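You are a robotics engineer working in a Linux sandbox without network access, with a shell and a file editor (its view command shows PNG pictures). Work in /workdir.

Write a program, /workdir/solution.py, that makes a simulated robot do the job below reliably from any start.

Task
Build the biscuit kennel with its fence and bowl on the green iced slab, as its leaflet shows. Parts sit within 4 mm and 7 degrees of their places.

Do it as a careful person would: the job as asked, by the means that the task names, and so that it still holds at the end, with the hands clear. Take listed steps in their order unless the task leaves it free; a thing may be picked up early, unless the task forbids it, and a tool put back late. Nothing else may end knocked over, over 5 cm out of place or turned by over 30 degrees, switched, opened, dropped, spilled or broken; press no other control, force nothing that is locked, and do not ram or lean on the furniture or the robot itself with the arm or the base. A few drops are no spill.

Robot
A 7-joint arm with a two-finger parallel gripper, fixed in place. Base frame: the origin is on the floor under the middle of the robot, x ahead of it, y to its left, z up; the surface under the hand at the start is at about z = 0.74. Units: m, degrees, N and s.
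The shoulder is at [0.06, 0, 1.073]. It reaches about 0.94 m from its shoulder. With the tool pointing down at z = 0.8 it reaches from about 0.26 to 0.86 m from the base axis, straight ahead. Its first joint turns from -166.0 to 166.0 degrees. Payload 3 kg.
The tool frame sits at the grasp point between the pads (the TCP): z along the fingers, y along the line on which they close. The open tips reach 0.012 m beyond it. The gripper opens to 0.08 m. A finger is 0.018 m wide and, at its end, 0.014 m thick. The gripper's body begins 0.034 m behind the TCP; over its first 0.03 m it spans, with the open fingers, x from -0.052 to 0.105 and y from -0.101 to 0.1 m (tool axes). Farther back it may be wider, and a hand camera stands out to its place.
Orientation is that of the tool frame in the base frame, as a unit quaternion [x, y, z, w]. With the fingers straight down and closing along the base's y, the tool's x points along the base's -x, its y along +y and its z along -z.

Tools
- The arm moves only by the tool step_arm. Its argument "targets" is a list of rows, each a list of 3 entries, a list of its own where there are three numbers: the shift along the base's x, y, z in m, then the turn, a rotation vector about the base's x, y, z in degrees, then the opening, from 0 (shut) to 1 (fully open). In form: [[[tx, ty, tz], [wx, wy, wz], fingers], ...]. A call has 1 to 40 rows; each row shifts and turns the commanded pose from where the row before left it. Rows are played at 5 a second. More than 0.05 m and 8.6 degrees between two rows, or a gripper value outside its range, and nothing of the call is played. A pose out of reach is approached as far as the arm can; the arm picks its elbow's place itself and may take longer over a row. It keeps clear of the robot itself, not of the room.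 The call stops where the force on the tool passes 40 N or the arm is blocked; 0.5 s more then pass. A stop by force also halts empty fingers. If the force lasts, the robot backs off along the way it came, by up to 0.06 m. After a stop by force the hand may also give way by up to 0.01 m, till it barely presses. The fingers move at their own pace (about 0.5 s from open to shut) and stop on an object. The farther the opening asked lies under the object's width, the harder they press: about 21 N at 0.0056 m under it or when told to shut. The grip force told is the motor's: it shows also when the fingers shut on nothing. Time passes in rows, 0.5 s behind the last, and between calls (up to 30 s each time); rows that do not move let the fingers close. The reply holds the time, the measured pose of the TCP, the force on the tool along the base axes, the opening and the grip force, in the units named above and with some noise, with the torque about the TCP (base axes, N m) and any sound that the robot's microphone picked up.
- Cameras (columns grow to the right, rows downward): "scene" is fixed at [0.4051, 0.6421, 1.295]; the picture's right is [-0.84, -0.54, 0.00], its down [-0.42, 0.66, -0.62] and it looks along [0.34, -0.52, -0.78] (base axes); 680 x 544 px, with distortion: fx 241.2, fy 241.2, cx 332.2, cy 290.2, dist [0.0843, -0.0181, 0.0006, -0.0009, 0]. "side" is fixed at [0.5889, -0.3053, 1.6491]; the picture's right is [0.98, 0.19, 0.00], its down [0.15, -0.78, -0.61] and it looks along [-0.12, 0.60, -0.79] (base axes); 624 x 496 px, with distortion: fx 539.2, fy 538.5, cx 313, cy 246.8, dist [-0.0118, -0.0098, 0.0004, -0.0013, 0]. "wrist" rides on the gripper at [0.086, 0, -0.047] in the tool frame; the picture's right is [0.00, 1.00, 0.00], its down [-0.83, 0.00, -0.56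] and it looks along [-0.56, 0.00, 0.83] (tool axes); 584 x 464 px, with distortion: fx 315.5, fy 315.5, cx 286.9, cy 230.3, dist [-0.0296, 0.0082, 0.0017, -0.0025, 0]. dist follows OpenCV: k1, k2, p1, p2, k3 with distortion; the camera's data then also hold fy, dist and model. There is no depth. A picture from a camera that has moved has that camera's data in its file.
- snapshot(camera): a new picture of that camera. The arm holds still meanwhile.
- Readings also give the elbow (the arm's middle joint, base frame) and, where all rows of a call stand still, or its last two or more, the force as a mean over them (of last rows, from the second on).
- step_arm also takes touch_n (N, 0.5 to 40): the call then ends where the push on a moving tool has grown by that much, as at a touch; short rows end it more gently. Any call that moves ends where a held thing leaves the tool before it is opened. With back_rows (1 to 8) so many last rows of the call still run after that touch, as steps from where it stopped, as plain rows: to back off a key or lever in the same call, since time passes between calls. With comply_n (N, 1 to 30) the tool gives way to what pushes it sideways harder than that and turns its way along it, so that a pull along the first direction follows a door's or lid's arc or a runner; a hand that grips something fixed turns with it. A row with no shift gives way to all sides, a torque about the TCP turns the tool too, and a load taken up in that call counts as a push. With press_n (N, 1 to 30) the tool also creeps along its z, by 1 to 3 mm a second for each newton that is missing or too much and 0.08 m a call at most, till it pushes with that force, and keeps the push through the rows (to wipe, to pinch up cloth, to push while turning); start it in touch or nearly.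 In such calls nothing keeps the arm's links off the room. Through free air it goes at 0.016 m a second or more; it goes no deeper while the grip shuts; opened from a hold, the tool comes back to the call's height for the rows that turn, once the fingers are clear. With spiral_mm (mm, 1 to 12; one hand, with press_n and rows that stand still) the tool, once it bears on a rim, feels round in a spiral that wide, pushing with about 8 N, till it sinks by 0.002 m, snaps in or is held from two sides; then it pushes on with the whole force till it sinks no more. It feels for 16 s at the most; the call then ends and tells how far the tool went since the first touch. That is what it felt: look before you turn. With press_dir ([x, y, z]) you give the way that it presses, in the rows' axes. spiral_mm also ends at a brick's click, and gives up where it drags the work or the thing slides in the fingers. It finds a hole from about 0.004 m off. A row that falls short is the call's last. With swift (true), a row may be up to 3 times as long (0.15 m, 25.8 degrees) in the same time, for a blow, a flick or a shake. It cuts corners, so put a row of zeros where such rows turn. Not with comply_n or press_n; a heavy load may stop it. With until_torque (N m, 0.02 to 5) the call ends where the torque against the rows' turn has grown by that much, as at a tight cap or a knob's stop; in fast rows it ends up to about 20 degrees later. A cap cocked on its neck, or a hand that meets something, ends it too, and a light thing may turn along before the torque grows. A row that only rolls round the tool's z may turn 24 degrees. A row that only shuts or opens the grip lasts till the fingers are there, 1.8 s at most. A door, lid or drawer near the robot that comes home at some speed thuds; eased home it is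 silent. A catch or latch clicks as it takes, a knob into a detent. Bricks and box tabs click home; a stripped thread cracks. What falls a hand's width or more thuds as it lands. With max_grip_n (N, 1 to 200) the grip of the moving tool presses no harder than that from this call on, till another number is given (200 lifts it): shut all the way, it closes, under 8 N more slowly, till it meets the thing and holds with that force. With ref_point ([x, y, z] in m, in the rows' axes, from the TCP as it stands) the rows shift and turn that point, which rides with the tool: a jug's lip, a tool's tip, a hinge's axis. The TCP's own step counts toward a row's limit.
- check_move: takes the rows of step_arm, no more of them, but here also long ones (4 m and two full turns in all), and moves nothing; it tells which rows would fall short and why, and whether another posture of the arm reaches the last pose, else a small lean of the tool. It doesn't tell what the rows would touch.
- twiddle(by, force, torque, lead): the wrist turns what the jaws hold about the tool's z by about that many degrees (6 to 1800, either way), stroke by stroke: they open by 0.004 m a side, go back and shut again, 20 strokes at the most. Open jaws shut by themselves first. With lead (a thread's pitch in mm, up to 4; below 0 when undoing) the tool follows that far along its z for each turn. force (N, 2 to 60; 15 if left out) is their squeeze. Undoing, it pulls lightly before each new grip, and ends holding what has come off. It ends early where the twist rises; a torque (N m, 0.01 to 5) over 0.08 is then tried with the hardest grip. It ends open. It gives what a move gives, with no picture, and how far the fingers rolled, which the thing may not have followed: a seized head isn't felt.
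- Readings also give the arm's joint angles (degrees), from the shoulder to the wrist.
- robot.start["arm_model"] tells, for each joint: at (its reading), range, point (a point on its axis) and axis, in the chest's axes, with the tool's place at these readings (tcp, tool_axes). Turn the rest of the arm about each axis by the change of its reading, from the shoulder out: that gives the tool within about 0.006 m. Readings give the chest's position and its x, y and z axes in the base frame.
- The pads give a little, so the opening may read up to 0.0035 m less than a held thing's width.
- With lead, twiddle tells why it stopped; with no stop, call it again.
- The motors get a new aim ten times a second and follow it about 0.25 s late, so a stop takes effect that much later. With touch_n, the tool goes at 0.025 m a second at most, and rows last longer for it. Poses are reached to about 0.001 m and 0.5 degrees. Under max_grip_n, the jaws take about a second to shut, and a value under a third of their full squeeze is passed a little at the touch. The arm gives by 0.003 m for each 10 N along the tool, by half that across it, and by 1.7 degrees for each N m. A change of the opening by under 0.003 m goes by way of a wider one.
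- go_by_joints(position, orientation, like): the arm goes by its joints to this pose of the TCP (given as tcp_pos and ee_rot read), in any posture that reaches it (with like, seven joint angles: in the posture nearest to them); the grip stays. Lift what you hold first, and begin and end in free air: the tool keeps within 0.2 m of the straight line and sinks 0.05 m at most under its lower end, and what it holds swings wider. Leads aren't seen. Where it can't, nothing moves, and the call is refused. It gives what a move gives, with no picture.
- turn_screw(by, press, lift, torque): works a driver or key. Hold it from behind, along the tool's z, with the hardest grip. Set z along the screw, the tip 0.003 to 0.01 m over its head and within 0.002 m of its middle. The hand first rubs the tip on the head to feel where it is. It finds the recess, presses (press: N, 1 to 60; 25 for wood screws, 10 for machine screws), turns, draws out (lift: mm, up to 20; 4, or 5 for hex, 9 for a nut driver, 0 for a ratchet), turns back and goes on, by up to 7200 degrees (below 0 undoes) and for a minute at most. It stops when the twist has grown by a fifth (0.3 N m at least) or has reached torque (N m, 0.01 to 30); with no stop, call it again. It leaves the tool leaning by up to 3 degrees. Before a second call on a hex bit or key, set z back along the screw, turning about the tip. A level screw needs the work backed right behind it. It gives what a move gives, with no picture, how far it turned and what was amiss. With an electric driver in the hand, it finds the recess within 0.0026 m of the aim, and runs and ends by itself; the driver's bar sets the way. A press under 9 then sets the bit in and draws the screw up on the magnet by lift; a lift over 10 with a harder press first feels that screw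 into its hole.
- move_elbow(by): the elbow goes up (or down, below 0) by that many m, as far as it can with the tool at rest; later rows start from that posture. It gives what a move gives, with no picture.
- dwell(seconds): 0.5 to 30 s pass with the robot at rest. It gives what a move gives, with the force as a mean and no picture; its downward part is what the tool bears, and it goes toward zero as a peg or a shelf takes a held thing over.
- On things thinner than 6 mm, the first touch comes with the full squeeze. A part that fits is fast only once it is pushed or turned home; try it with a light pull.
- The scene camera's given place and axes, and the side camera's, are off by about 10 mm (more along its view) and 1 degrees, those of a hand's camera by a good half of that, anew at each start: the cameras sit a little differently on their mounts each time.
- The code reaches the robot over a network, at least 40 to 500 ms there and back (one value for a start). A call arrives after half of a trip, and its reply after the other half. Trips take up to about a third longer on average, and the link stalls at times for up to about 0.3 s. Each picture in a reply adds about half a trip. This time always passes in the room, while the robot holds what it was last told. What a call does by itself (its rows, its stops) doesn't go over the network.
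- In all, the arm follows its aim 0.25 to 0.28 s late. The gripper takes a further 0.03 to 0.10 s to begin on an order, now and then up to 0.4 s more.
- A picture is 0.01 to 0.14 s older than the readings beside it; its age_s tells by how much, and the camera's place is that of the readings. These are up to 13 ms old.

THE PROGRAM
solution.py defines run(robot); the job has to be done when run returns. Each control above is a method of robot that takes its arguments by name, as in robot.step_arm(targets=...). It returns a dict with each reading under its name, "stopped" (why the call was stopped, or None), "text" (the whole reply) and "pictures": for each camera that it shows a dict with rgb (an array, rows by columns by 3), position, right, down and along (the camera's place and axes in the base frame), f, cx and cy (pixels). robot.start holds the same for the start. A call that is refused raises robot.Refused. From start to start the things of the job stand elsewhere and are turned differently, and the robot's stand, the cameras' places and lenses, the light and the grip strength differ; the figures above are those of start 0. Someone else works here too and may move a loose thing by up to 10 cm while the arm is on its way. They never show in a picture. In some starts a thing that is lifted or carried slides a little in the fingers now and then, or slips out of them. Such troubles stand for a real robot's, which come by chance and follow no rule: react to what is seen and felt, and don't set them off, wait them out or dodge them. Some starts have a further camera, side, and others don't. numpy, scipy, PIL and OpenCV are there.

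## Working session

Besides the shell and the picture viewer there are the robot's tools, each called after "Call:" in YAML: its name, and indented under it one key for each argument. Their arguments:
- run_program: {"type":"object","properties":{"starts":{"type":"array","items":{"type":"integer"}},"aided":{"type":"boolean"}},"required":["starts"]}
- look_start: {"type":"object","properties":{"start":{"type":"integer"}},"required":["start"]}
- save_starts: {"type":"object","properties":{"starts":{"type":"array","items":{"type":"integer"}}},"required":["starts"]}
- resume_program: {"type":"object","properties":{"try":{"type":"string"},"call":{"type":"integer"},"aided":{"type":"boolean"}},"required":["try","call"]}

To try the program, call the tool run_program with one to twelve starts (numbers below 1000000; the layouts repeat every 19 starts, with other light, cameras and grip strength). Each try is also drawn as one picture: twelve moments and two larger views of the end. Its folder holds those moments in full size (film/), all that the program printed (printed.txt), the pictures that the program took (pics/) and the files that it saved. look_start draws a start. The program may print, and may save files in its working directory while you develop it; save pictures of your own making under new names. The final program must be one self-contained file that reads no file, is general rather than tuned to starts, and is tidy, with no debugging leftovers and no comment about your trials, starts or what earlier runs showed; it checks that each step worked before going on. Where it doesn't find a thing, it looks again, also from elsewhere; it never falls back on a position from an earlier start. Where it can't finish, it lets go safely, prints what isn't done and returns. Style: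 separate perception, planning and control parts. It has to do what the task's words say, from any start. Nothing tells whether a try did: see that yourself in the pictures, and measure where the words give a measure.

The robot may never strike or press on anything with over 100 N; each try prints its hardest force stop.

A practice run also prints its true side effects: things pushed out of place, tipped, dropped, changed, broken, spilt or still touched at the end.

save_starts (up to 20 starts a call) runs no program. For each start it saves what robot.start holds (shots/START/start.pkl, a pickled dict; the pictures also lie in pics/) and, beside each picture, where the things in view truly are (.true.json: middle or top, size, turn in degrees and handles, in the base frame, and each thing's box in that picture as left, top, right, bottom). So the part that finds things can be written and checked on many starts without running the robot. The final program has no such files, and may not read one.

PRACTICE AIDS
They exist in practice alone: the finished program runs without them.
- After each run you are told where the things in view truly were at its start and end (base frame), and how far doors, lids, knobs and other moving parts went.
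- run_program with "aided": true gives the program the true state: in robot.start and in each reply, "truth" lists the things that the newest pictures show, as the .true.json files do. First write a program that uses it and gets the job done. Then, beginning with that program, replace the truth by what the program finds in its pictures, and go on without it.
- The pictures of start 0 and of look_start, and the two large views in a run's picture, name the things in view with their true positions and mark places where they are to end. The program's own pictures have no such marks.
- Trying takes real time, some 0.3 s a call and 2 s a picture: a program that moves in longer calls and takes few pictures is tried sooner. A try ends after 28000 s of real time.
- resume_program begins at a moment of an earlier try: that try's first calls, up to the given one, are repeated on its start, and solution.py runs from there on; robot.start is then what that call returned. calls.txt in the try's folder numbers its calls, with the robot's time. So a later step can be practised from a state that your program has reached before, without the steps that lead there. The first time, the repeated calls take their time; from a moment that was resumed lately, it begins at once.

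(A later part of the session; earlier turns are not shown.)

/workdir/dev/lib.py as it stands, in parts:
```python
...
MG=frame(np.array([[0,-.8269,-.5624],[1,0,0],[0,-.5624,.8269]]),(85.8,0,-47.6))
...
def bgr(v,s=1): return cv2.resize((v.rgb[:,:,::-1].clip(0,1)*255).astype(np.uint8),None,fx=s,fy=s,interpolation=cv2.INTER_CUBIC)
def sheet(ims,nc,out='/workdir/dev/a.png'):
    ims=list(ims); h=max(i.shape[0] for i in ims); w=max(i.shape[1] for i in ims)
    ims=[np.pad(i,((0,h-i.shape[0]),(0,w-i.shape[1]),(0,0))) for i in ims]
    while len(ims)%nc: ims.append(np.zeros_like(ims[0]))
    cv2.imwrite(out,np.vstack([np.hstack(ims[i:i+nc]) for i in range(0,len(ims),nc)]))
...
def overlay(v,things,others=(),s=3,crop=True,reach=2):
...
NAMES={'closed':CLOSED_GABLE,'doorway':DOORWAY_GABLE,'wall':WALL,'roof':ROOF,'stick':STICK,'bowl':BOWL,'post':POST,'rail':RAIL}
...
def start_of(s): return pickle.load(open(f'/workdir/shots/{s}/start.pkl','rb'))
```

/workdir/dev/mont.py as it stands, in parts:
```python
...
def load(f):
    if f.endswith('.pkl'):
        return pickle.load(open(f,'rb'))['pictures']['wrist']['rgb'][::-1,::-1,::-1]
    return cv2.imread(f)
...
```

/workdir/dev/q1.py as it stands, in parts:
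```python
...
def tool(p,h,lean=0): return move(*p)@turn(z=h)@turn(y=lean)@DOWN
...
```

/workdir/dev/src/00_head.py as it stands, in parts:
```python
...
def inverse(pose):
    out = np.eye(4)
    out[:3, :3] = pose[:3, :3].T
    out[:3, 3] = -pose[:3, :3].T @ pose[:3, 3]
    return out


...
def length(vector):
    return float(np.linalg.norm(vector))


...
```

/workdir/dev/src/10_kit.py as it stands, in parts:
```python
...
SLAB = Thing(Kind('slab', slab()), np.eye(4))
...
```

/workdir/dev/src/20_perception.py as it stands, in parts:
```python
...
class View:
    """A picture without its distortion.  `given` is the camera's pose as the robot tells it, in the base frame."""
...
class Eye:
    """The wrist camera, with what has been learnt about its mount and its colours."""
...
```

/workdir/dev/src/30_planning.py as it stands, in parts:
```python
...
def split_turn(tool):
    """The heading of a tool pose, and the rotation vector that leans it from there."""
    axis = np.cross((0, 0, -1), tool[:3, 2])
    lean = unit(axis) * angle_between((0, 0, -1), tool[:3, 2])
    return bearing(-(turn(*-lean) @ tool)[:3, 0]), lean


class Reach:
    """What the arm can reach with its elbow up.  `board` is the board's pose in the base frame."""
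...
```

Call:
run_program:
  starts: [21,23,26,27,28,29,30,31,33,35,36,37]
  aided: true

```text
start 21: the program ran to its end; ended at 82 s after 34 calls; force stops 0; side effects: none; picture: runs/008_start21/film.png
truly, at the start (base frame, m): closed biscuit gable middle [0.455, 0.698, 0.799], turned -45.0 degrees; biscuit doorway gable middle [0.402, 0.645, 0.799], turned -45.0 degrees; biscuit side wall middle [0.349, 0.592, 0.78], turned -45.0 degrees; biscuit side wall middle [0.296, 0.539, 0.78], turned -45.0 degrees; dark biscuit roof middle [0.776, 0.334, 0.761], turned -45.0 degrees; dark biscuit roof middle [0.87, 0.219, 0.761], turned 91.0 degrees; red striped ridge stick middle [0.737, 0.217, 0.763], turned 45.0 degrees; green striped fence post middle [0.43, 0.313, 0.765], turned -135.0 degrees; green striped fence post middle [0.179, 0.555, 0.765], turned 139.0 degrees; green striped fence post middle [0.643, 0.246, 0.774], turned -176.0 degrees; green striped fence post middle [0.295, 0.501, 0.774], turned 127.0 degrees; pink wafer rail middle [0.699, 0.178, 0.76], turned -45.0 degrees; pink wafer rail middle [0.66, 0.139, 0.76], turned -45.0 degrees; little carob bowl middle [0.503, 0.267, 0.758], turned 7.0 degrees; white baking board middle [0.564, 0.426, 0.751], turned -45.0 degrees; iced lawn slab middle [0.603, 0.465, 0.763], turned -45.0 degrees
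truly, at the end (base frame, m): closed biscuit gable middle [0.455, 0.698, 0.799], turned -45.0 degrees; biscuit doorway gable middle [0.402, 0.645, 0.799], turned -45.0 degrees; biscuit side wall middle [0.349, 0.592, 0.78], turned -45.0 degrees; biscuit side wall middle [0.296, 0.539, 0.78], turned -45.0 degrees; dark biscuit roof middle [0.776, 0.334, 0.761], turned -45.0 degrees; dark biscuit roof middle [0.87, 0.219, 0.761], turned 91.0 degrees; red striped ridge stick middle [0.737, 0.217, 0.763], turned 45.0 degrees; green striped fence post middle [0.43, 0.313, 0.765], turned -135.0 degrees; green striped fence post middle [0.179, 0.555, 0.765], turned 139.0 degrees; green striped fence post middle [0.643, 0.246, 0.774], turned -176.0 degrees; green striped fence post middle [0.295, 0.501, 0.774], turned 127.0 degrees; pink wafer rail middle [0.699, 0.178, 0.76], turned -45.0 degrees; pink wafer rail middle [0.66, 0.139, 0.76], turned -45.0 degrees; little carob bowl middle [0.503, 0.267, 0.758], turned 7.0 degrees; iced lawn slab middle [0.603, 0.465, 0.763], turned -45.0 degrees; white baking board middle [0.564, 0.426, 0.751], turned -45.0 degrees
cal 0.7 [564.4 426.2 748.8] -45.82 [ 1.3 -0.2 -5.4 -0.2 -0.3  0.9] [109. 101.  90.]
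missing ['closed gable', 'doorway gable', 'side wall', 'side wall', 'roof', 'roof', 'ridge stick', 'bowl', 'post', 'post', 'post', 'post', 'rail', 'rail'] q [] clock 81.6 cpu 5

start 23: the program ran to its end; ended at 77 s after 34 calls; force stops 0; side effects: none; picture: runs/008_start23/film.png
truly, at the start (base frame, m): closed biscuit gable middle [0.525, 0.627, 0.799], turned -45.0 degrees; biscuit doorway gable middle [0.472, 0.574, 0.799], turned -45.0 degrees; biscuit side wall middle [0.419, 0.521, 0.78], turned -45.0 degrees; biscuit side wall middle [0.366, 0.468, 0.78], turned -45.0 degrees; dark biscuit roof middle [0.847, 0.263, 0.761], turned -45.0 degrees; dark biscuit roof middle [0.921, 0.189, 0.761], turned -45.0 degrees; red striped ridge stick middle [0.808, 0.146, 0.763], turned 45.0 degrees; green striped fence post middle [0.582, 0.196, 0.774], turned 165.0 degrees; green striped fence post middle [0.634, 0.24, 0.774], turned -134.0 degrees; green striped fence post middle [0.503, 0.612, 0.774], turned -103.0 degrees; green striped fence post middle [0.791, 0.288, 0.774], turned -156.0 degrees; pink wafer rail middle [0.769, 0.107, 0.76], turned -45.0 degrees; pink wafer rail middle [0.73, 0.069, 0.76], turned -45.0 degrees; little carob bowl middle [0.665, 0.15, 0.758], turned 84.0 degrees; white baking board middle [0.635, 0.355, 0.751], turned -45.0 degrees; iced lawn slab middle [0.674, 0.394, 0.763], turned -45.0 degrees
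truly, at the end (base frame, m): closed biscuit gable middle [0.525, 0.627, 0.799], turned -45.0 degrees; biscuit doorway gable middle [0.472, 0.574, 0.799], turned -45.0 degrees; biscuit side wall middle [0.419, 0.521, 0.78], turned -45.0 degrees; biscuit side wall middle [0.366, 0.468, 0.78], turned -45.0 degrees; dark biscuit roof middle [0.847, 0.263, 0.761], turned -45.0 degrees; dark biscuit roof middle [0.921, 0.189, 0.761], turned -45.0 degrees; red striped ridge stick middle [0.808, 0.146, 0.763], turned 45.0 degrees; green striped fence post middle [0.582, 0.196, 0.774], turned 165.0 degrees; green striped fence post middle [0.634, 0.24, 0.774], turned -134.0 degrees; green striped fence post middle [0.503, 0.612, 0.774], turned -103.0 degrees; green striped fence post middle [0.791, 0.288, 0.774], turned -156.0 degrees; pink wafer rail middle [0.769, 0.107, 0.76], turned -45.0 degrees; pink wafer rail middle [0.73, 0.069, 0.76], turned -45.0 degrees; little carob bowl middle [0.665, 0.15, 0.758], turned 84.0 degrees; iced lawn slab middle [0.674, 0.394, 0.763], turned -45.0 degrees; white baking board middle [0.635, 0.355, 0.751], turned -45.0 degrees
cal 0.68 [635.3 354.8 749. ] -45.11 [-2.4 -0.2 -7.6 -0.7 -0.8  0.5] [105. 100.  95.]
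missing ['closed gable', 'doorway gable', 'side wall', 'side wall', 'roof', 'roof', 'ridge stick', 'bowl', 'post', 'post', 'post', 'post', 'rail', 'rail'] q [] clock 76.5 cpu 5

start 26: the program ran to its end; ended at 73 s after 34 calls; force stops 0; side effects: none; picture: runs/008_start26/film.png
truly, at the start (base frame, m): closed biscuit gable middle [0.525, 0.556, 0.799], turned -45.0 degrees; biscuit doorway gable middle [0.472, 0.503, 0.799], turned -45.0 degrees; biscuit side wall middle [0.419, 0.45, 0.78], turned -45.0 degrees; biscuit side wall middle [0.366, 0.397, 0.78], turned -45.0 degrees; dark biscuit roof middle [0.847, 0.192, 0.761], turned -45.0 degrees; dark biscuit roof middle [0.946, 0.042, 0.761], turned -40.0 degrees; red striped ridge stick middle [0.808, 0.075, 0.763], turned 45.0 degrees; green striped fence post middle [0.416, 0.279, 0.774], turned 70.0 degrees; green striped fence post middle [0.342, 0.473, 0.774], turned 167.0 degrees; green striped fence post middle [0.433, 0.322, 0.774], turned -38.0 degrees; green striped fence post middle [0.359, 0.359, 0.774], turned -68.0 degrees; pink wafer rail middle [0.769, 0.037, 0.76], turned -45.0 degrees; pink wafer rail middle [0.73, -0.002, 0.76], turned -45.0 degrees; little carob bowl middle [0.478, 0.193, 0.755], turned 29.0 degrees; white baking board middle [0.635, 0.284, 0.751], turned -45.0 degrees; iced lawn slab middle [0.674, 0.323, 0.763], turned -45.0 degrees
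truly, at the end (base frame, m): closed biscuit gable middle [0.525, 0.556, 0.799], turned -45.0 degrees; biscuit doorway gable middle [0.472, 0.503, 0.799], turned -45.0 degrees; biscuit side wall middle [0.419, 0.45, 0.78], turned -45.0 degrees; biscuit side wall middle [0.366, 0.397, 0.78], turned -45.0 degrees; dark biscuit roof middle [0.847, 0.192, 0.761], turned -45.0 degrees; dark biscuit roof middle [0.946, 0.042, 0.761], turned -40.0 degrees; red striped ridge stick middle [0.808, 0.075, 0.763], turned 45.0 degrees; green striped fence post middle [0.416, 0.279, 0.774], turned 70.0 degrees; green striped fence post middle [0.342, 0.473, 0.774], turned 167.0 degrees; green striped fence post middle [0.433, 0.322, 0.774], turned -38.0 degrees; green striped fence post middle [0.359, 0.359, 0.774], turned -68.0 degrees; pink wafer rail middle [0.769, 0.037, 0.76], turned -45.0 degrees; pink wafer rail middle [0.73, -0.002, 0.76], turned -45.0 degrees; little carob bowl middle [0.478, 0.193, 0.755], turned 29.0 degrees; iced lawn slab middle [0.674, 0.323, 0.763], turned -45.0 degrees; white baking board middle [0.635, 0.284, 0.751], turned -45.0 degrees
cal 0.72 [634.6 284.3 748.4] -45.39 [2.3 5.4 6.7 0.4 0.2 0.6] [103. 101.  96.]
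missing ['closed gable', 'doorway gable', 'side wall', 'side wall', 'roof', 'roof', 'ridge stick', 'bowl', 'post', 'post', 'post', 'post', 'rail', 'rail'] q [] clock 72.5 cpu 5

start 27: the program ran to its end; ended at 85 s after 34 calls; force stops 0; side effects: none; picture: runs/008_start27/film.png
truly, at the start (base frame, m): closed biscuit gable middle [0.384, 0.627, 0.799], turned -45.0 degrees; biscuit doorway gable middle [0.331, 0.574, 0.799], turned -45.0 degrees; biscuit side wall middle [0.278, 0.521, 0.78], turned -45.0 degrees; biscuit side wall middle [0.225, 0.468, 0.78], turned -45.0 degrees; dark biscuit roof middle [0.706, 0.263, 0.761], turned -45.0 degrees; dark biscuit roof middle [0.78, 0.189, 0.761], turned -45.0 degrees; red striped ridge stick middle [0.666, 0.146, 0.763], turned 45.0 degrees; green striped fence post middle [0.323, 0.441, 0.774], turned -153.0 degrees; green striped fence post middle [0.189, 0.443, 0.774], turned -102.0 degrees; green striped fence post middle [0.322, 0.299, 0.774], turned 24.0 degrees; green striped fence post middle [0.287, 0.403, 0.774], turned -43.0 degrees; pink wafer rail middle [0.628, 0.108, 0.76], turned -45.0 degrees; pink wafer rail middle [0.589, 0.069, 0.76], turned -45.0 degrees; little carob bowl middle [0.424, 0.268, 0.759], turned -5.0 degrees
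truly, at the end (base frame, m): closed biscuit gable middle [0.384, 0.627, 0.799], turned -45.0 degrees; biscuit doorway gable middle [0.331, 0.574, 0.799], turned -45.0 degrees; biscuit side wall middle [0.278, 0.521, 0.78], turned -45.0 degrees; biscuit side wall middle [0.225, 0.468, 0.78], turned -45.0 degrees; dark biscuit roof middle [0.706, 0.263, 0.761], turned -45.0 degrees; dark biscuit roof middle [0.78, 0.189, 0.761], turned -45.0 degrees; red striped ridge stick middle [0.666, 0.146, 0.763], turned 45.0 degrees; green striped fence post middle [0.323, 0.441, 0.774], turned -153.0 degrees; green striped fence post middle [0.189, 0.443, 0.774], turned -102.0 degrees; green striped fence post middle [0.322, 0.299, 0.774], turned 24.0 degrees; green striped fence post middle [0.287, 0.403, 0.774], turned -43.0 degrees; pink wafer rail middle [0.628, 0.108, 0.76], turned -45.0 degrees; pink wafer rail middle [0.589, 0.069, 0.76], turned -45.0 degrees; little carob bowl middle [0.424, 0.268, 0.759], turned -5.0 degrees; iced lawn slab middle [0.532, 0.394, 0.763], turned -45.0 degrees; white baking board middle [0.493, 0.355, 0.751], turned -45.0 degrees
cal 0.67 [493.7 355.4 749.2] -45.18 [ 2.4 -1.4 -1.2 -0.6 -0.4 -0. ] [103. 101.  96.]
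missing ['closed gable', 'doorway gable', 'side wall', 'side wall', 'roof', 'roof', 'ridge stick', 'bowl', 'post', 'post', 'post', 'post', 'rail', 'rail'] q [] clock 84.0 cpu 5

start 28: the program ran to its end; ended at 77 s after 34 calls; force stops 0; side effects: none; picture: runs/008_start28/film.png
truly, at the start (base frame, m): closed biscuit gable middle [0.49, 0.521, 0.799], turned -45.0 degrees; biscuit doorway gable middle [0.437, 0.468, 0.799], turned -45.0 degrees; biscuit side wall middle [0.384, 0.415, 0.78], turned -45.0 degrees; biscuit side wall middle [0.331, 0.362, 0.78], turned -45.0 degrees; dark biscuit roof middle [0.812, 0.157, 0.761], turned -45.0 degrees; dark biscuit roof middle [0.88, 0.057, 0.761], turned -48.0 degrees; red striped ridge stick middle [0.772, 0.04, 0.763], turned 45.0 degrees; green striped fence post middle [0.528, 0.173, 0.774], turned -174.0 degrees; green striped fence post middle [0.305, 0.313, 0.774], turned -160.0 degrees; green striped fence post middle [0.415, 0.342, 0.774], turned -111.0 degrees; green striped fence post middle [0.588, 0.115, 0.774], turned 116.0 degrees; pink wafer rail middle [0.734, 0.001, 0.76], turned -45.0 degrees; pink wafer rail middle [0.695, -0.037, 0.76], turned -45.0 degrees; little carob bowl middle [0.841, -0.047, 0.758], turned -148.0 degrees; white baking board middle [0.6, 0.249, 0.751], turned -45.0 degrees; iced lawn slab middle [0.639, 0.288, 0.763], turned -45.0 degrees
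truly, at the end (base frame, m): closed biscuit gable middle [0.49, 0.521, 0.799], turned -45.0 degrees; biscuit doorway gable middle [0.437, 0.468, 0.799], turned -45.0 degrees; biscuit side wall middle [0.384, 0.415, 0.78], turned -45.0 degrees; biscuit side wall middle [0.331, 0.362, 0.78], turned -45.0 degrees; dark biscuit roof middle [0.812, 0.157, 0.761], turned -45.0 degrees; dark biscuit roof middle [0.88, 0.057, 0.761], turned -48.0 degrees; red striped ridge stick middle [0.772, 0.04, 0.763], turned 45.0 degrees; green striped fence post middle [0.528, 0.173, 0.774], turned -174.0 degrees; green striped fence post middle [0.305, 0.313, 0.774], turned -160.0 degrees; green striped fence post middle [0.415, 0.342, 0.774], turned -111.0 degrees; green striped fence post middle [0.588, 0.115, 0.774], turned 116.0 degrees; pink wafer rail middle [0.734, 0.001, 0.76], turned -45.0 degrees; pink wafer rail middle [0.695, -0.037, 0.76], turned -45.0 degrees; little carob bowl middle [0.841, -0.047, 0.758], turned -148.0 degrees; iced lawn slab middle [0.639, 0.288, 0.763], turned -45.0 degrees; white baking board middle [0.6, 0.249, 0.751], turned -45.0 degrees
cal 0.67 [600.1 249.2 749.4] -45.05 [-4.4  4.   0.4 -0.4  0.5 -0.5] [103. 103.  94.]
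missing ['closed gable', 'doorway gable', 'side wall', 'side wall', 'roof', 'roof', 'ridge stick', 'bowl', 'post', 'post', 'post', 'post', 'rail', 'rail'] q [] clock 76.8 cpu 5

start 29: the program ran to its end; ended at 72 s after 34 calls; force stops 0; side effects: none; picture: runs/008_start29/film.png
truly, at the start (base frame, m): closed biscuit gable middle [0.49, 0.733, 0.799], turned -45.0 degrees; biscuit doorway gable middle [0.437, 0.68, 0.799], turned -45.0 degrees; biscuit side wall middle [0.384, 0.627, 0.78], turned -45.0 degrees; biscuit side wall middle [0.331, 0.574, 0.78], turned -45.0 degrees; dark biscuit roof middle [0.812, 0.369, 0.761], turned -45.0 degrees; dark biscuit roof middle [0.881, 0.236, 0.761], turned 31.0 degrees; red striped ridge stick middle [0.772, 0.252, 0.763], turned 45.0 degrees; green striped fence post middle [0.267, 0.546, 0.765], turned -21.0 degrees; green striped fence post middle [0.405, 0.389, 0.765], turned 6.0 degrees; green striped fence post middle [0.475, 0.376, 0.774], turned 66.0 degrees; green striped fence post middle [0.622, 0.262, 0.774], turned 25.0 degrees; pink wafer rail middle [0.734, 0.214, 0.76], turned -45.0 degrees; pink wafer rail middle [0.695, 0.175, 0.76], turned -45.0 degrees; little carob bowl middle [0.554, 0.28, 0.758], turned -102.0 degrees
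truly, at the end (base frame, m): closed biscuit gable middle [0.49, 0.733, 0.799], turned -45.0 degrees; biscuit doorway gable middle [0.437, 0.68, 0.799], turned -45.0 degrees; biscuit side wall middle [0.384, 0.627, 0.78], turned -45.0 degrees; biscuit side wall middle [0.331, 0.574, 0.78], turned -45.0 degrees; dark biscuit roof middle [0.812, 0.369, 0.761], turned -45.0 degrees; dark biscuit roof middle [0.881, 0.236, 0.761], turned 31.0 degrees; red striped ridge stick middle [0.772, 0.252, 0.763], turned 45.0 degrees; green striped fence post middle [0.267, 0.546, 0.765], turned -21.0 degrees; green striped fence post middle [0.405, 0.389, 0.765], turned 6.0 degrees; green striped fence post middle [0.475, 0.376, 0.774], turned 66.0 degrees; green striped fence post middle [0.622, 0.262, 0.774], turned 25.0 degrees; pink wafer rail middle [0.734, 0.214, 0.76], turned -45.0 degrees; pink wafer rail middle [0.695, 0.175, 0.76], turned -45.0 degrees; little carob bowl middle [0.554, 0.28, 0.758], turned -102.0 degrees; iced lawn slab middle [0.639, 0.5, 0.763], turned -45.0 degrees; white baking board middle [0.6, 0.461, 0.751], turned -45.0 degrees
cal 0.7 [599.7 460.9 748.3] -45.29 [2.6 1.9 9.6 0.1 0.6 0.2] [116. 103.  82.]
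missing ['closed gable', 'doorway gable', 'side wall', 'side wall', 'roof', 'roof', 'ridge stick', 'bowl', 'post', 'post', 'post', 'post', 'rail', 'rail'] q [] clock 72.4 cpu 5

start 30: the program ran to its end; ended at 79 s after 34 calls; force stops 0; side effects: none; picture: runs/008_start30/film.png
truly, at the start (base frame, m): closed biscuit gable middle [0.384, 0.698, 0.799], turned -45.0 degrees; biscuit doorway gable middle [0.331, 0.645, 0.799], turned -45.0 degrees; biscuit side wall middle [0.278, 0.592, 0.78], turned -45.0 degrees; biscuit side wall middle [0.225, 0.539, 0.78], turned -45.0 degrees; dark biscuit roof middle [0.706, 0.334, 0.761], turned -45.0 degrees; dark biscuit roof middle [0.78, 0.26, 0.761], turned -45.0 degrees; red striped ridge stick middle [0.666, 0.217, 0.763], turned 45.0 degrees; green striped fence post middle [0.327, 0.373, 0.774], turned 138.0 degrees; green striped fence post middle [0.192, 0.526, 0.774], turned 30.0 degrees; green striped fence post middle [0.386, 0.628, 0.774], turned -125.0 degrees; green striped fence post middle [0.657, 0.369, 0.774], turned -131.0 degrees; pink wafer rail middle [0.628, 0.178, 0.76], turned -45.0 degrees; pink wafer rail middle [0.589, 0.14, 0.76], turned -45.0 degrees; little carob bowl middle [0.235, 0.435, 0.755], turned -13.0 degrees
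truly, at the end (base frame, m): closed biscuit gable middle [0.384, 0.698, 0.799], turned -45.0 degrees; biscuit doorway gable middle [0.331, 0.645, 0.799], turned -45.0 degrees; biscuit side wall middle [0.278, 0.592, 0.78], turned -45.0 degrees; biscuit side wall middle [0.225, 0.539, 0.78], turned -45.0 degrees; dark biscuit roof middle [0.706, 0.334, 0.761], turned -45.0 degrees; dark biscuit roof middle [0.78, 0.26, 0.761], turned -45.0 degrees; red striped ridge stick middle [0.666, 0.217, 0.763], turned 45.0 degrees; green striped fence post middle [0.327, 0.373, 0.774], turned 138.0 degrees; green striped fence post middle [0.192, 0.526, 0.774], turned 30.0 degrees; green striped fence post middle [0.386, 0.628, 0.774], turned -125.0 degrees; green striped fence post middle [0.657, 0.369, 0.774], turned -131.0 degrees; pink wafer rail middle [0.628, 0.178, 0.76], turned -45.0 degrees; pink wafer rail middle [0.589, 0.14, 0.76], turned -45.0 degrees; little carob bowl middle [0.235, 0.435, 0.755], turned -13.0 degrees; iced lawn slab middle [0.532, 0.465, 0.763], turned -45.0 degrees; white baking board middle [0.493, 0.426, 0.751], turned -45.0 degrees
cal 0.65 [493.  426.1 748.8] -45.22 [ 1.  -3.7  0.8 -0.3 -0.2  0.8] [104. 101.  95.]
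missing ['closed gable', 'doorway gable', 'side wall', 'side wall', 'roof', 'roof', 'ridge stick', 'bowl', 'post', 'post', 'post', 'post', 'rail', 'rail'] q [] clock 78.9 cpu 5

start 31: the program ran to its end; ended at 74 s after 34 calls; force stops 0; side effects: none; picture: runs/008_start31/film.png
truly, at the start (base frame, m): closed biscuit gable middle [0.49, 0.663, 0.799], turned -45.0 degrees; biscuit doorway gable middle [0.437, 0.61, 0.799], turned -45.0 degrees; biscuit side wall middle [0.384, 0.557, 0.78], turned -45.0 degrees; biscuit side wall middle [0.331, 0.504, 0.78], turned -45.0 degrees; dark biscuit roof middle [0.812, 0.299, 0.761], turned -45.0 degrees; dark biscuit roof middle [0.887, 0.202, 0.761], turned -54.0 degrees; red striped ridge stick middle [0.772, 0.182, 0.763], turned 45.0 degrees; green striped fence post middle [0.559, 0.312, 0.774], turned -52.0 degrees; green striped fence post middle [0.38, 0.522, 0.774], turned 163.0 degrees; green striped fence post middle [0.68, 0.039, 0.765], turned 163.0 degrees; green striped fence post middle [0.503, 0.243, 0.765], turned -169.0 degrees; pink wafer rail middle [0.734, 0.143, 0.76], turned -45.0 degrees; pink wafer rail middle [0.695, 0.104, 0.76], turned -45.0 degrees; little carob bowl middle [0.58, 0.181, 0.758], turned 10.0 degrees; white baking board middle [0.599, 0.391, 0.751], turned -45.0 degrees
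truly, at the end (base frame, m): closed biscuit gable middle [0.49, 0.663, 0.799], turned -45.0 degrees; biscuit doorway gable middle [0.437, 0.61, 0.799], turned -45.0 degrees; biscuit side wall middle [0.384, 0.557, 0.78], turned -45.0 degrees; biscuit side wall middle [0.331, 0.504, 0.78], turned -45.0 degrees; dark biscuit roof middle [0.812, 0.299, 0.761], turned -45.0 degrees; dark biscuit roof middle [0.887, 0.202, 0.761], turned -54.0 degrees; red striped ridge stick middle [0.772, 0.182, 0.763], turned 45.0 degrees; green striped fence post middle [0.559, 0.312, 0.774], turned -52.0 degrees; green striped fence post middle [0.38, 0.522, 0.774], turned 163.0 degrees; green striped fence post middle [0.68, 0.039, 0.765], turned 163.0 degrees; green striped fence post middle [0.503, 0.243, 0.765], turned -169.0 degrees; pink wafer rail middle [0.734, 0.143, 0.76], turned -45.0 degrees; pink wafer rail middle [0.695, 0.104, 0.76], turned -45.0 degrees; little carob bowl middle [0.58, 0.181, 0.758], turned 10.0 degrees; iced lawn slab middle [0.638, 0.429, 0.763], turned -45.0 degrees; white baking board middle [0.599, 0.391, 0.751], turned -45.0 degrees
cal 0.69 [600.1 390.1 748.7] -44.83 [-3.1 -0.2 10.  -0.3  0.4  0.4] [108. 101.  91.]
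missing ['closed gable', 'doorway gable', 'side wall', 'side wall', 'roof', 'roof', 'ridge stick', 'bowl', 'post', 'post', 'post', 'post', 'rail', 'rail'] q [] clock 73.6 cpu 5

start 33: the program ran to its end; ended at 76 s after 34 calls; force stops 0; side effects: none; picture: runs/008_start33/film.png
truly, at the start (base frame, m): closed biscuit gable middle [0.419, 0.663, 0.799], turned -45.0 degrees; biscuit doorway gable middle [0.366, 0.61, 0.799], turned -45.0 degrees; biscuit side wall middle [0.313, 0.556, 0.78], turned -45.0 degrees; biscuit side wall middle [0.26, 0.503, 0.78], turned -45.0 degrees; dark biscuit roof middle [0.741, 0.298, 0.761], turned -45.0 degrees; dark biscuit roof middle [0.836, 0.154, 0.761], turned 138.0 degrees; red striped ridge stick middle [0.702, 0.181, 0.763], turned 45.0 degrees; green striped fence post middle [0.33, 0.589, 0.774], turned -20.0 degrees; green striped fence post middle [0.344, 0.391, 0.774], turned -156.0 degrees; green striped fence post middle [0.284, 0.441, 0.774], turned 75.0 degrees; green striped fence post middle [0.547, 0.273, 0.774], turned 150.0 degrees; pink wafer rail middle [0.663, 0.143, 0.76], turned -45.0 degrees; pink wafer rail middle [0.624, 0.104, 0.76], turned -45.0 degrees; little carob bowl middle [0.593, 0.229, 0.758], turned -142.0 degrees; white baking board middle [0.529, 0.39, 0.751], turned -45.0 degrees
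truly, at the end (base frame, m): closed biscuit gable middle [0.419, 0.663, 0.799], turned -45.0 degrees; biscuit doorway gable middle [0.366, 0.61, 0.799], turned -45.0 degrees; biscuit side wall middle [0.313, 0.556, 0.78], turned -45.0 degrees; biscuit side wall middle [0.26, 0.503, 0.78], turned -45.0 degrees; dark biscuit roof middle [0.741, 0.298, 0.761], turned -45.0 degrees; dark biscuit roof middle [0.836, 0.154, 0.761], turned 138.0 degrees; red striped ridge stick middle [0.702, 0.181, 0.763], turned 45.0 degrees; green striped fence post middle [0.33, 0.589, 0.774], turned -20.0 degrees; green striped fence post middle [0.344, 0.391, 0.774], turned -156.0 degrees; green striped fence post middle [0.284, 0.441, 0.774], turned 75.0 degrees; green striped fence post middle [0.547, 0.273, 0.774], turned 150.0 degrees; pink wafer rail middle [0.663, 0.143, 0.76], turned -45.0 degrees; pink wafer rail middle [0.624, 0.104, 0.76], turned -45.0 degrees; little carob bowl middle [0.593, 0.229, 0.758], turned -142.0 degrees; iced lawn slab middle [0.568, 0.429, 0.763], turned -45.0 degrees; white baking board middle [0.529, 0.39, 0.751], turned -45.0 degrees
cal 0.67 [528.9 390.8 749. ] -45.41 [ 0.3 -4.9 -4.3 -0.3 -0.2  1.2] [104. 101.  96.]
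missing ['closed gable', 'doorway gable', 'side wall', 'side wall', 'roof', 'roof', 'ridge stick', 'bowl', 'post', 'post', 'post', 'post', 'rail', 'rail'] q [] clock 75.9 cpu 5

start 35: the program ran to its end; ended at 78 s after 34 calls; force stops 0; side effects: none; picture: runs/008_start35/film.png
truly, at the start (base frame, m): closed biscuit gable middle [0.455, 0.698, 0.799], turned -45.0 degrees; biscuit doorway gable middle [0.402, 0.645, 0.799], turned -45.0 degrees; biscuit side wall middle [0.349, 0.592, 0.78], turned -45.0 degrees; biscuit side wall middle [0.296, 0.539, 0.78], turned -45.0 degrees; dark biscuit roof middle [0.776, 0.334, 0.761], turned -45.0 degrees; dark biscuit roof middle [0.851, 0.26, 0.761], turned -45.0 degrees; red striped ridge stick middle [0.737, 0.217, 0.763], turned 45.0 degrees; green striped fence post middle [0.47, 0.438, 0.774], turned 132.0 degrees; green striped fence post middle [0.448, 0.559, 0.774], turned 139.0 degrees; green striped fence post middle [0.303, 0.58, 0.774], turned -100.0 degrees; green striped fence post middle [0.648, 0.269, 0.774], turned -71.0 degrees; pink wafer rail middle [0.699, 0.178, 0.76], turned -45.0 degrees; pink wafer rail middle [0.66, 0.139, 0.76], turned -45.0 degrees; little carob bowl middle [0.571, 0.208, 0.758], turned -72.0 degrees
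truly, at the end (base frame, m): closed biscuit gable middle [0.455, 0.698, 0.799], turned -45.0 degrees; biscuit doorway gable middle [0.402, 0.645, 0.799], turned -45.0 degrees; biscuit side wall middle [0.349, 0.592, 0.78], turned -45.0 degrees; biscuit side wall middle [0.296, 0.539, 0.78], turned -45.0 degrees; dark biscuit roof middle [0.776, 0.334, 0.761], turned -45.0 degrees; dark biscuit roof middle [0.851, 0.26, 0.761], turned -45.0 degrees; red striped ridge stick middle [0.737, 0.217, 0.763], turned 45.0 degrees; green striped fence post middle [0.47, 0.438, 0.774], turned 132.0 degrees; green striped fence post middle [0.448, 0.559, 0.774], turned 139.0 degrees; green striped fence post middle [0.303, 0.58, 0.774], turned -100.0 degrees; green striped fence post middle [0.648, 0.269, 0.774], turned -71.0 degrees; pink wafer rail middle [0.699, 0.178, 0.76], turned -45.0 degrees; pink wafer rail middle [0.66, 0.139, 0.76], turned -45.0 degrees; little carob bowl middle [0.571, 0.208, 0.758], turned -72.0 degrees; iced lawn slab middle [0.603, 0.465, 0.763], turned -45.0 degrees; white baking board middle [0.564, 0.426, 0.751], turned -45.0 degrees
cal 0.69 [564.2 426.  749. ] -45.26 [  0.2   2.8 -10.5  -0.4  -0.2   0.3] [103. 101.  96.]
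missing ['closed gable', 'doorway gable', 'side wall', 'side wall', 'roof', 'roof', 'ridge stick', 'bowl', 'post', 'post', 'post', 'post', 'rail', 'rail'] q [] clock 78.1 cpu 5

start 36: the program ran to its end; ended at 74 s after 34 calls; force stops 0; side effects: none; picture: runs/008_start36/film.png
truly, at the start (base frame, m): closed biscuit gable middle [0.525, 0.698, 0.799], turned -45.0 degrees; biscuit doorway gable middle [0.472, 0.645, 0.799], turned -45.0 degrees; biscuit side wall middle [0.419, 0.592, 0.78], turned -45.0 degrees; biscuit side wall middle [0.366, 0.539, 0.78], turned -45.0 degrees; dark biscuit roof middle [0.847, 0.334, 0.761], turned -45.0 degrees; dark biscuit roof middle [0.914, 0.232, 0.761], turned -102.0 degrees; red striped ridge stick middle [0.808, 0.217, 0.763], turned 45.0 degrees; green striped fence post middle [0.567, 0.601, 0.774], turned -154.0 degrees; green striped fence post middle [0.363, 0.599, 0.774], turned -42.0 degrees; green striped fence post middle [0.49, 0.673, 0.774], turned 100.0 degrees; green striped fence post middle [0.837, 0.133, 0.774], turned 144.0 degrees; pink wafer rail middle [0.769, 0.178, 0.76], turned -45.0 degrees; pink wafer rail middle [0.73, 0.14, 0.76], turned -45.0 degrees; little carob bowl middle [0.485, 0.358, 0.758], turned 100.0 degrees
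truly, at the end (base frame, m): closed biscuit gable middle [0.525, 0.698, 0.799], turned -45.0 degrees; biscuit doorway gable middle [0.472, 0.645, 0.799], turned -45.0 degrees; biscuit side wall middle [0.419, 0.592, 0.78], turned -45.0 degrees; biscuit side wall middle [0.366, 0.539, 0.78], turned -45.0 degrees; dark biscuit roof middle [0.847, 0.334, 0.761], turned -45.0 degrees; dark biscuit roof middle [0.914, 0.232, 0.761], turned -102.0 degrees; red striped ridge stick middle [0.808, 0.217, 0.763], turned 45.0 degrees; green striped fence post middle [0.567, 0.601, 0.774], turned -154.0 degrees; green striped fence post middle [0.363, 0.599, 0.774], turned -42.0 degrees; green striped fence post middle [0.49, 0.673, 0.774], turned 100.0 degrees; green striped fence post middle [0.837, 0.133, 0.774], turned 144.0 degrees; pink wafer rail middle [0.769, 0.178, 0.76], turned -45.0 degrees; pink wafer rail middle [0.73, 0.14, 0.76], turned -45.0 degrees; little carob bowl middle [0.485, 0.358, 0.758], turned 100.0 degrees; iced lawn slab middle [0.674, 0.465, 0.763], turned -45.0 degrees; white baking board middle [0.635, 0.426, 0.751], turned -45.0 degrees
cal 0.71 [634.7 425.6 748.9] -44.95 [-1.   1.6 -0.1 -0.2  0.1 -0.3] [ 98. 101. 101.]
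missing ['closed gable', 'doorway gable', 'side wall', 'side wall', 'roof', 'roof', 'ridge stick', 'bowl', 'post', 'post', 'post', 'post', 'rail', 'rail'] q [] clock 73.5 cpu 5

start 37: the program ran to its end; ended at 72 s after 34 calls; force stops 0; side effects: none; picture: runs/008_start37/film.png
truly, at the start (base frame, m): closed biscuit gable middle [0.49, 0.592, 0.799], turned -45.0 degrees; biscuit doorway gable middle [0.437, 0.539, 0.799], turned -45.0 degrees; biscuit side wall middle [0.384, 0.486, 0.78], turned -45.0 degrees; biscuit side wall middle [0.331, 0.433, 0.78], turned -45.0 degrees; dark biscuit roof middle [0.812, 0.228, 0.761], turned -45.0 degrees; dark biscuit roof middle [0.886, 0.154, 0.761], turned -45.0 degrees; red striped ridge stick middle [0.772, 0.111, 0.763], turned 45.0 degrees; green striped fence post middle [0.38, 0.611, 0.774], turned 162.0 degrees; green striped fence post middle [0.456, 0.444, 0.774], turned -134.0 degrees; green striped fence post middle [0.252, 0.404, 0.765], turned -104.0 degrees; green striped fence post middle [0.5, 0.516, 0.774], turned 74.0 degrees; pink wafer rail middle [0.734, 0.072, 0.76], turned -45.0 degrees; pink wafer rail middle [0.695, 0.034, 0.76], turned -45.0 degrees; little carob bowl middle [0.489, 0.174, 0.75], turned -161.0 degrees
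truly, at the end (base frame, m): closed biscuit gable middle [0.49, 0.592, 0.799], turned -45.0 degrees; biscuit doorway gable middle [0.437, 0.539, 0.799], turned -45.0 degrees; biscuit side wall middle [0.384, 0.486, 0.78], turned -45.0 degrees; biscuit side wall middle [0.331, 0.433, 0.78], turned -45.0 degrees; dark biscuit roof middle [0.812, 0.228, 0.761], turned -45.0 degrees; dark biscuit roof middle [0.886, 0.154, 0.761], turned -45.0 degrees; red striped ridge stick middle [0.772, 0.111, 0.763], turned 45.0 degrees; green striped fence post middle [0.38, 0.611, 0.774], turned 162.0 degrees; green striped fence post middle [0.456, 0.444, 0.774], turned -134.0 degrees; green striped fence post middle [0.252, 0.404, 0.765], turned -104.0 degrees; green striped fence post middle [0.5, 0.516, 0.774], turned 74.0 degrees; pink wafer rail middle [0.734, 0.072, 0.76], turned -45.0 degrees; pink wafer rail middle [0.695, 0.034, 0.76], turned -45.0 degrees; little carob bowl middle [0.489, 0.174, 0.75], turned -161.0 degrees; iced lawn slab middle [0.638, 0.359, 0.763], turned -45.0 degrees; white baking board middle [0.599, 0.32, 0.751], turned -45.0 degrees
cal 0.69 [599.7 319.8 749.1] -44.7 [  0.1   0.8 -10.8  -0.2  -0.1  -0.7] [104. 100.  96.]
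missing ['closed gable', 'doorway gable', 'side wall', 'side wall', 'roof', 'roof', 'ridge stick', 'bowl', 'post', 'post', 'post', 'post', 'rail', 'rail'] q [] clock 71.6 cpu 5
```

```bash
cd /workdir && cat >> dev/lib.py <<'E'
KINDS={k.name:k for k in NAMES.values()}
def records(run):
    out=[]
    with open(f'/workdir/runs/{run}/rec.pkl','rb') as f:
        while True:
            try: out.append(pickle.load(f))
            except EOFError: return out
def shots_of(rec): return [e for e in rec if e['call']=='snapshot' and 'wrist' in e['reply']['pictures']]
def view_of(e,cal=None):
    cal=cal or e
    v=View(e['reply']['pictures']['wrist'],e['opening'],cal['white']); g=inverse(cal['board'])@v.given
    v.camera=g@cal['mount_error']; v.tool=g@inverse(MG); v.e=e; return v
class Stub: pass
def eye_for(board,s=0):
    arm=Stub(); arm.reach=Reach(start_of(s%19)); arm.reach.board=board; arm.opening=80
    eye=Eye(None,arm); eye.mounts=[MG]; return eye
S8=[21,23,26,27,28,29,30,31,33,35,36,37]
E
cat > dev/t8.py <<'E'
from lib import *
rec=records('008_start21'); sh=shots_of(rec); vs=[view_of(e,sh[-1]) for e in sh]
for v in vs: print(v.tool[:3,3].round(),v.camera[:3,3].round(),np.round(split_turn(v.tool)[0]),length(split_turn(v.tool)[1]).__round__())
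sheet([cv2.resize(bgr(v)[::-1,::-1],None,fx=.6,fy=.6,interpolation=cv2.INTER_AREA) for v in vs],5)
sheet([overlay(v,[SLAB],s=2) for v in vs[1:7]],2,'/workdir/dev/b.png')
for s in S8:
    r=records(f'008_start{s}'); p=r[0]['reply']['pictures']['wrist']; print(s,p['f'],p['fy'],p['cx'],p['cy'],p['dist'],p['rgb'].shape,list(r[0]['reply']['pictures']))
E
cd dev && python t8.py
```

```text
[-28.  27. 261.] [-27. -62. 313.] 92.0 0
[-35.  79. 150.] [ 11.  32. 229.] 136.0 20
[ 26.  57. 165.] [123.  57. 198.] -179.0 12
[-24.  56. 151.] [ 45.  55. 227.] -179.0 18
[ 12. -11. 170.] [  11. -112.  192.] 91.0 18
[ 25.  51. 150.] [-38. -12. 202.] 46.0 0
[ 55.  57. 150.] [-13.  57. 227.] 1.0 18
[322.  26. 160.] [241.   6. 219.] 15.0 5
[304. -94. 160.] [ 261. -166.  219.] 60.0 5
[ 177. -130.  160.] [  93. -129.  219.] -0.0 5
[  90. -102.  150.] [  88. -178.  220.] 90.0 12
[ -47. -118.  150.] [-105. -175.  214.] 45.0 8
[-119. -125.  149.] [ -47. -169.  208.] 150.0 5
[-293. -108.  150.] [-281. -186.  217.] 100.0 10
[-278.  -70.  170.] [-189.  -71.  222.] 180.0 0
[-244.   69.  180.] [-155.   67.  232.] 180.0 0
[-232.   14.  190.] [-266.  -73.  234.] 70.0 5
21 315.5 315.5 286.9 230.3 [-0.03  0.01  0.   -0.    0.  ] (464, 584, 3) ['scene', 'wrist', 'side']
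23 315.5 315.5 286.9 230.3 [-0.03  0.01  0.   -0.    0.  ] (464, 584, 3) ['scene', 'wrist', 'side']
26 315.5 315.5 286.9 230.3 [-0.03  0.01  0.   -0.    0.  ] (464, 584, 3) ['scene', 'wrist', 'side']
27 315.5 315.5 286.9 230.3 [-0.03  0.01  0.   -0.    0.  ] (464, 584, 3) ['scene', 'wrist', 'side']
28 315.5 315.5 286.9 230.3 [-0.03  0.01  0.   -0.    0.  ] (464, 584, 3) ['scene', 'wrist', 'side']
29 315.5 315.5 286.9 230.3 [-0.03  0.01  0.   -0.    0.  ] (464, 584, 3) ['scene', 'wrist', 'side']
30 315.5 315.5 286.9 230.3 [-0.03  0.01  0.   -0.    0.  ] (464, 584, 3) ['scene', 'wrist', 'side']
31 315.5 315.5 286.9 230.3 [-0.03  0.01  0.   -0.    0.  ] (464, 584, 3) ['scene', 'wrist', 'side']
33 315.5 315.5 286.9 230.3 [-0.03  0.01  0.   -0.    0.  ] (464, 584, 3) ['scene', 'wrist', 'side']
35 315.5 315.5 286.9 230.3 [-0.03  0.01  0.   -0.    0.  ] (464, 584, 3) ['scene', 'wrist', 'side']
36 315.5 315.5 286.9 230.3 [-0.03  0.01  0.   -0.    0.  ] (464, 584, 3) ['scene', 'wrist', 'side']
37 315.5 315.5 286.9 230.3 [-0.03  0.01  0.   -0.    0.  ] (464, 584, 3) ['scene', 'wrist', 'side']
```

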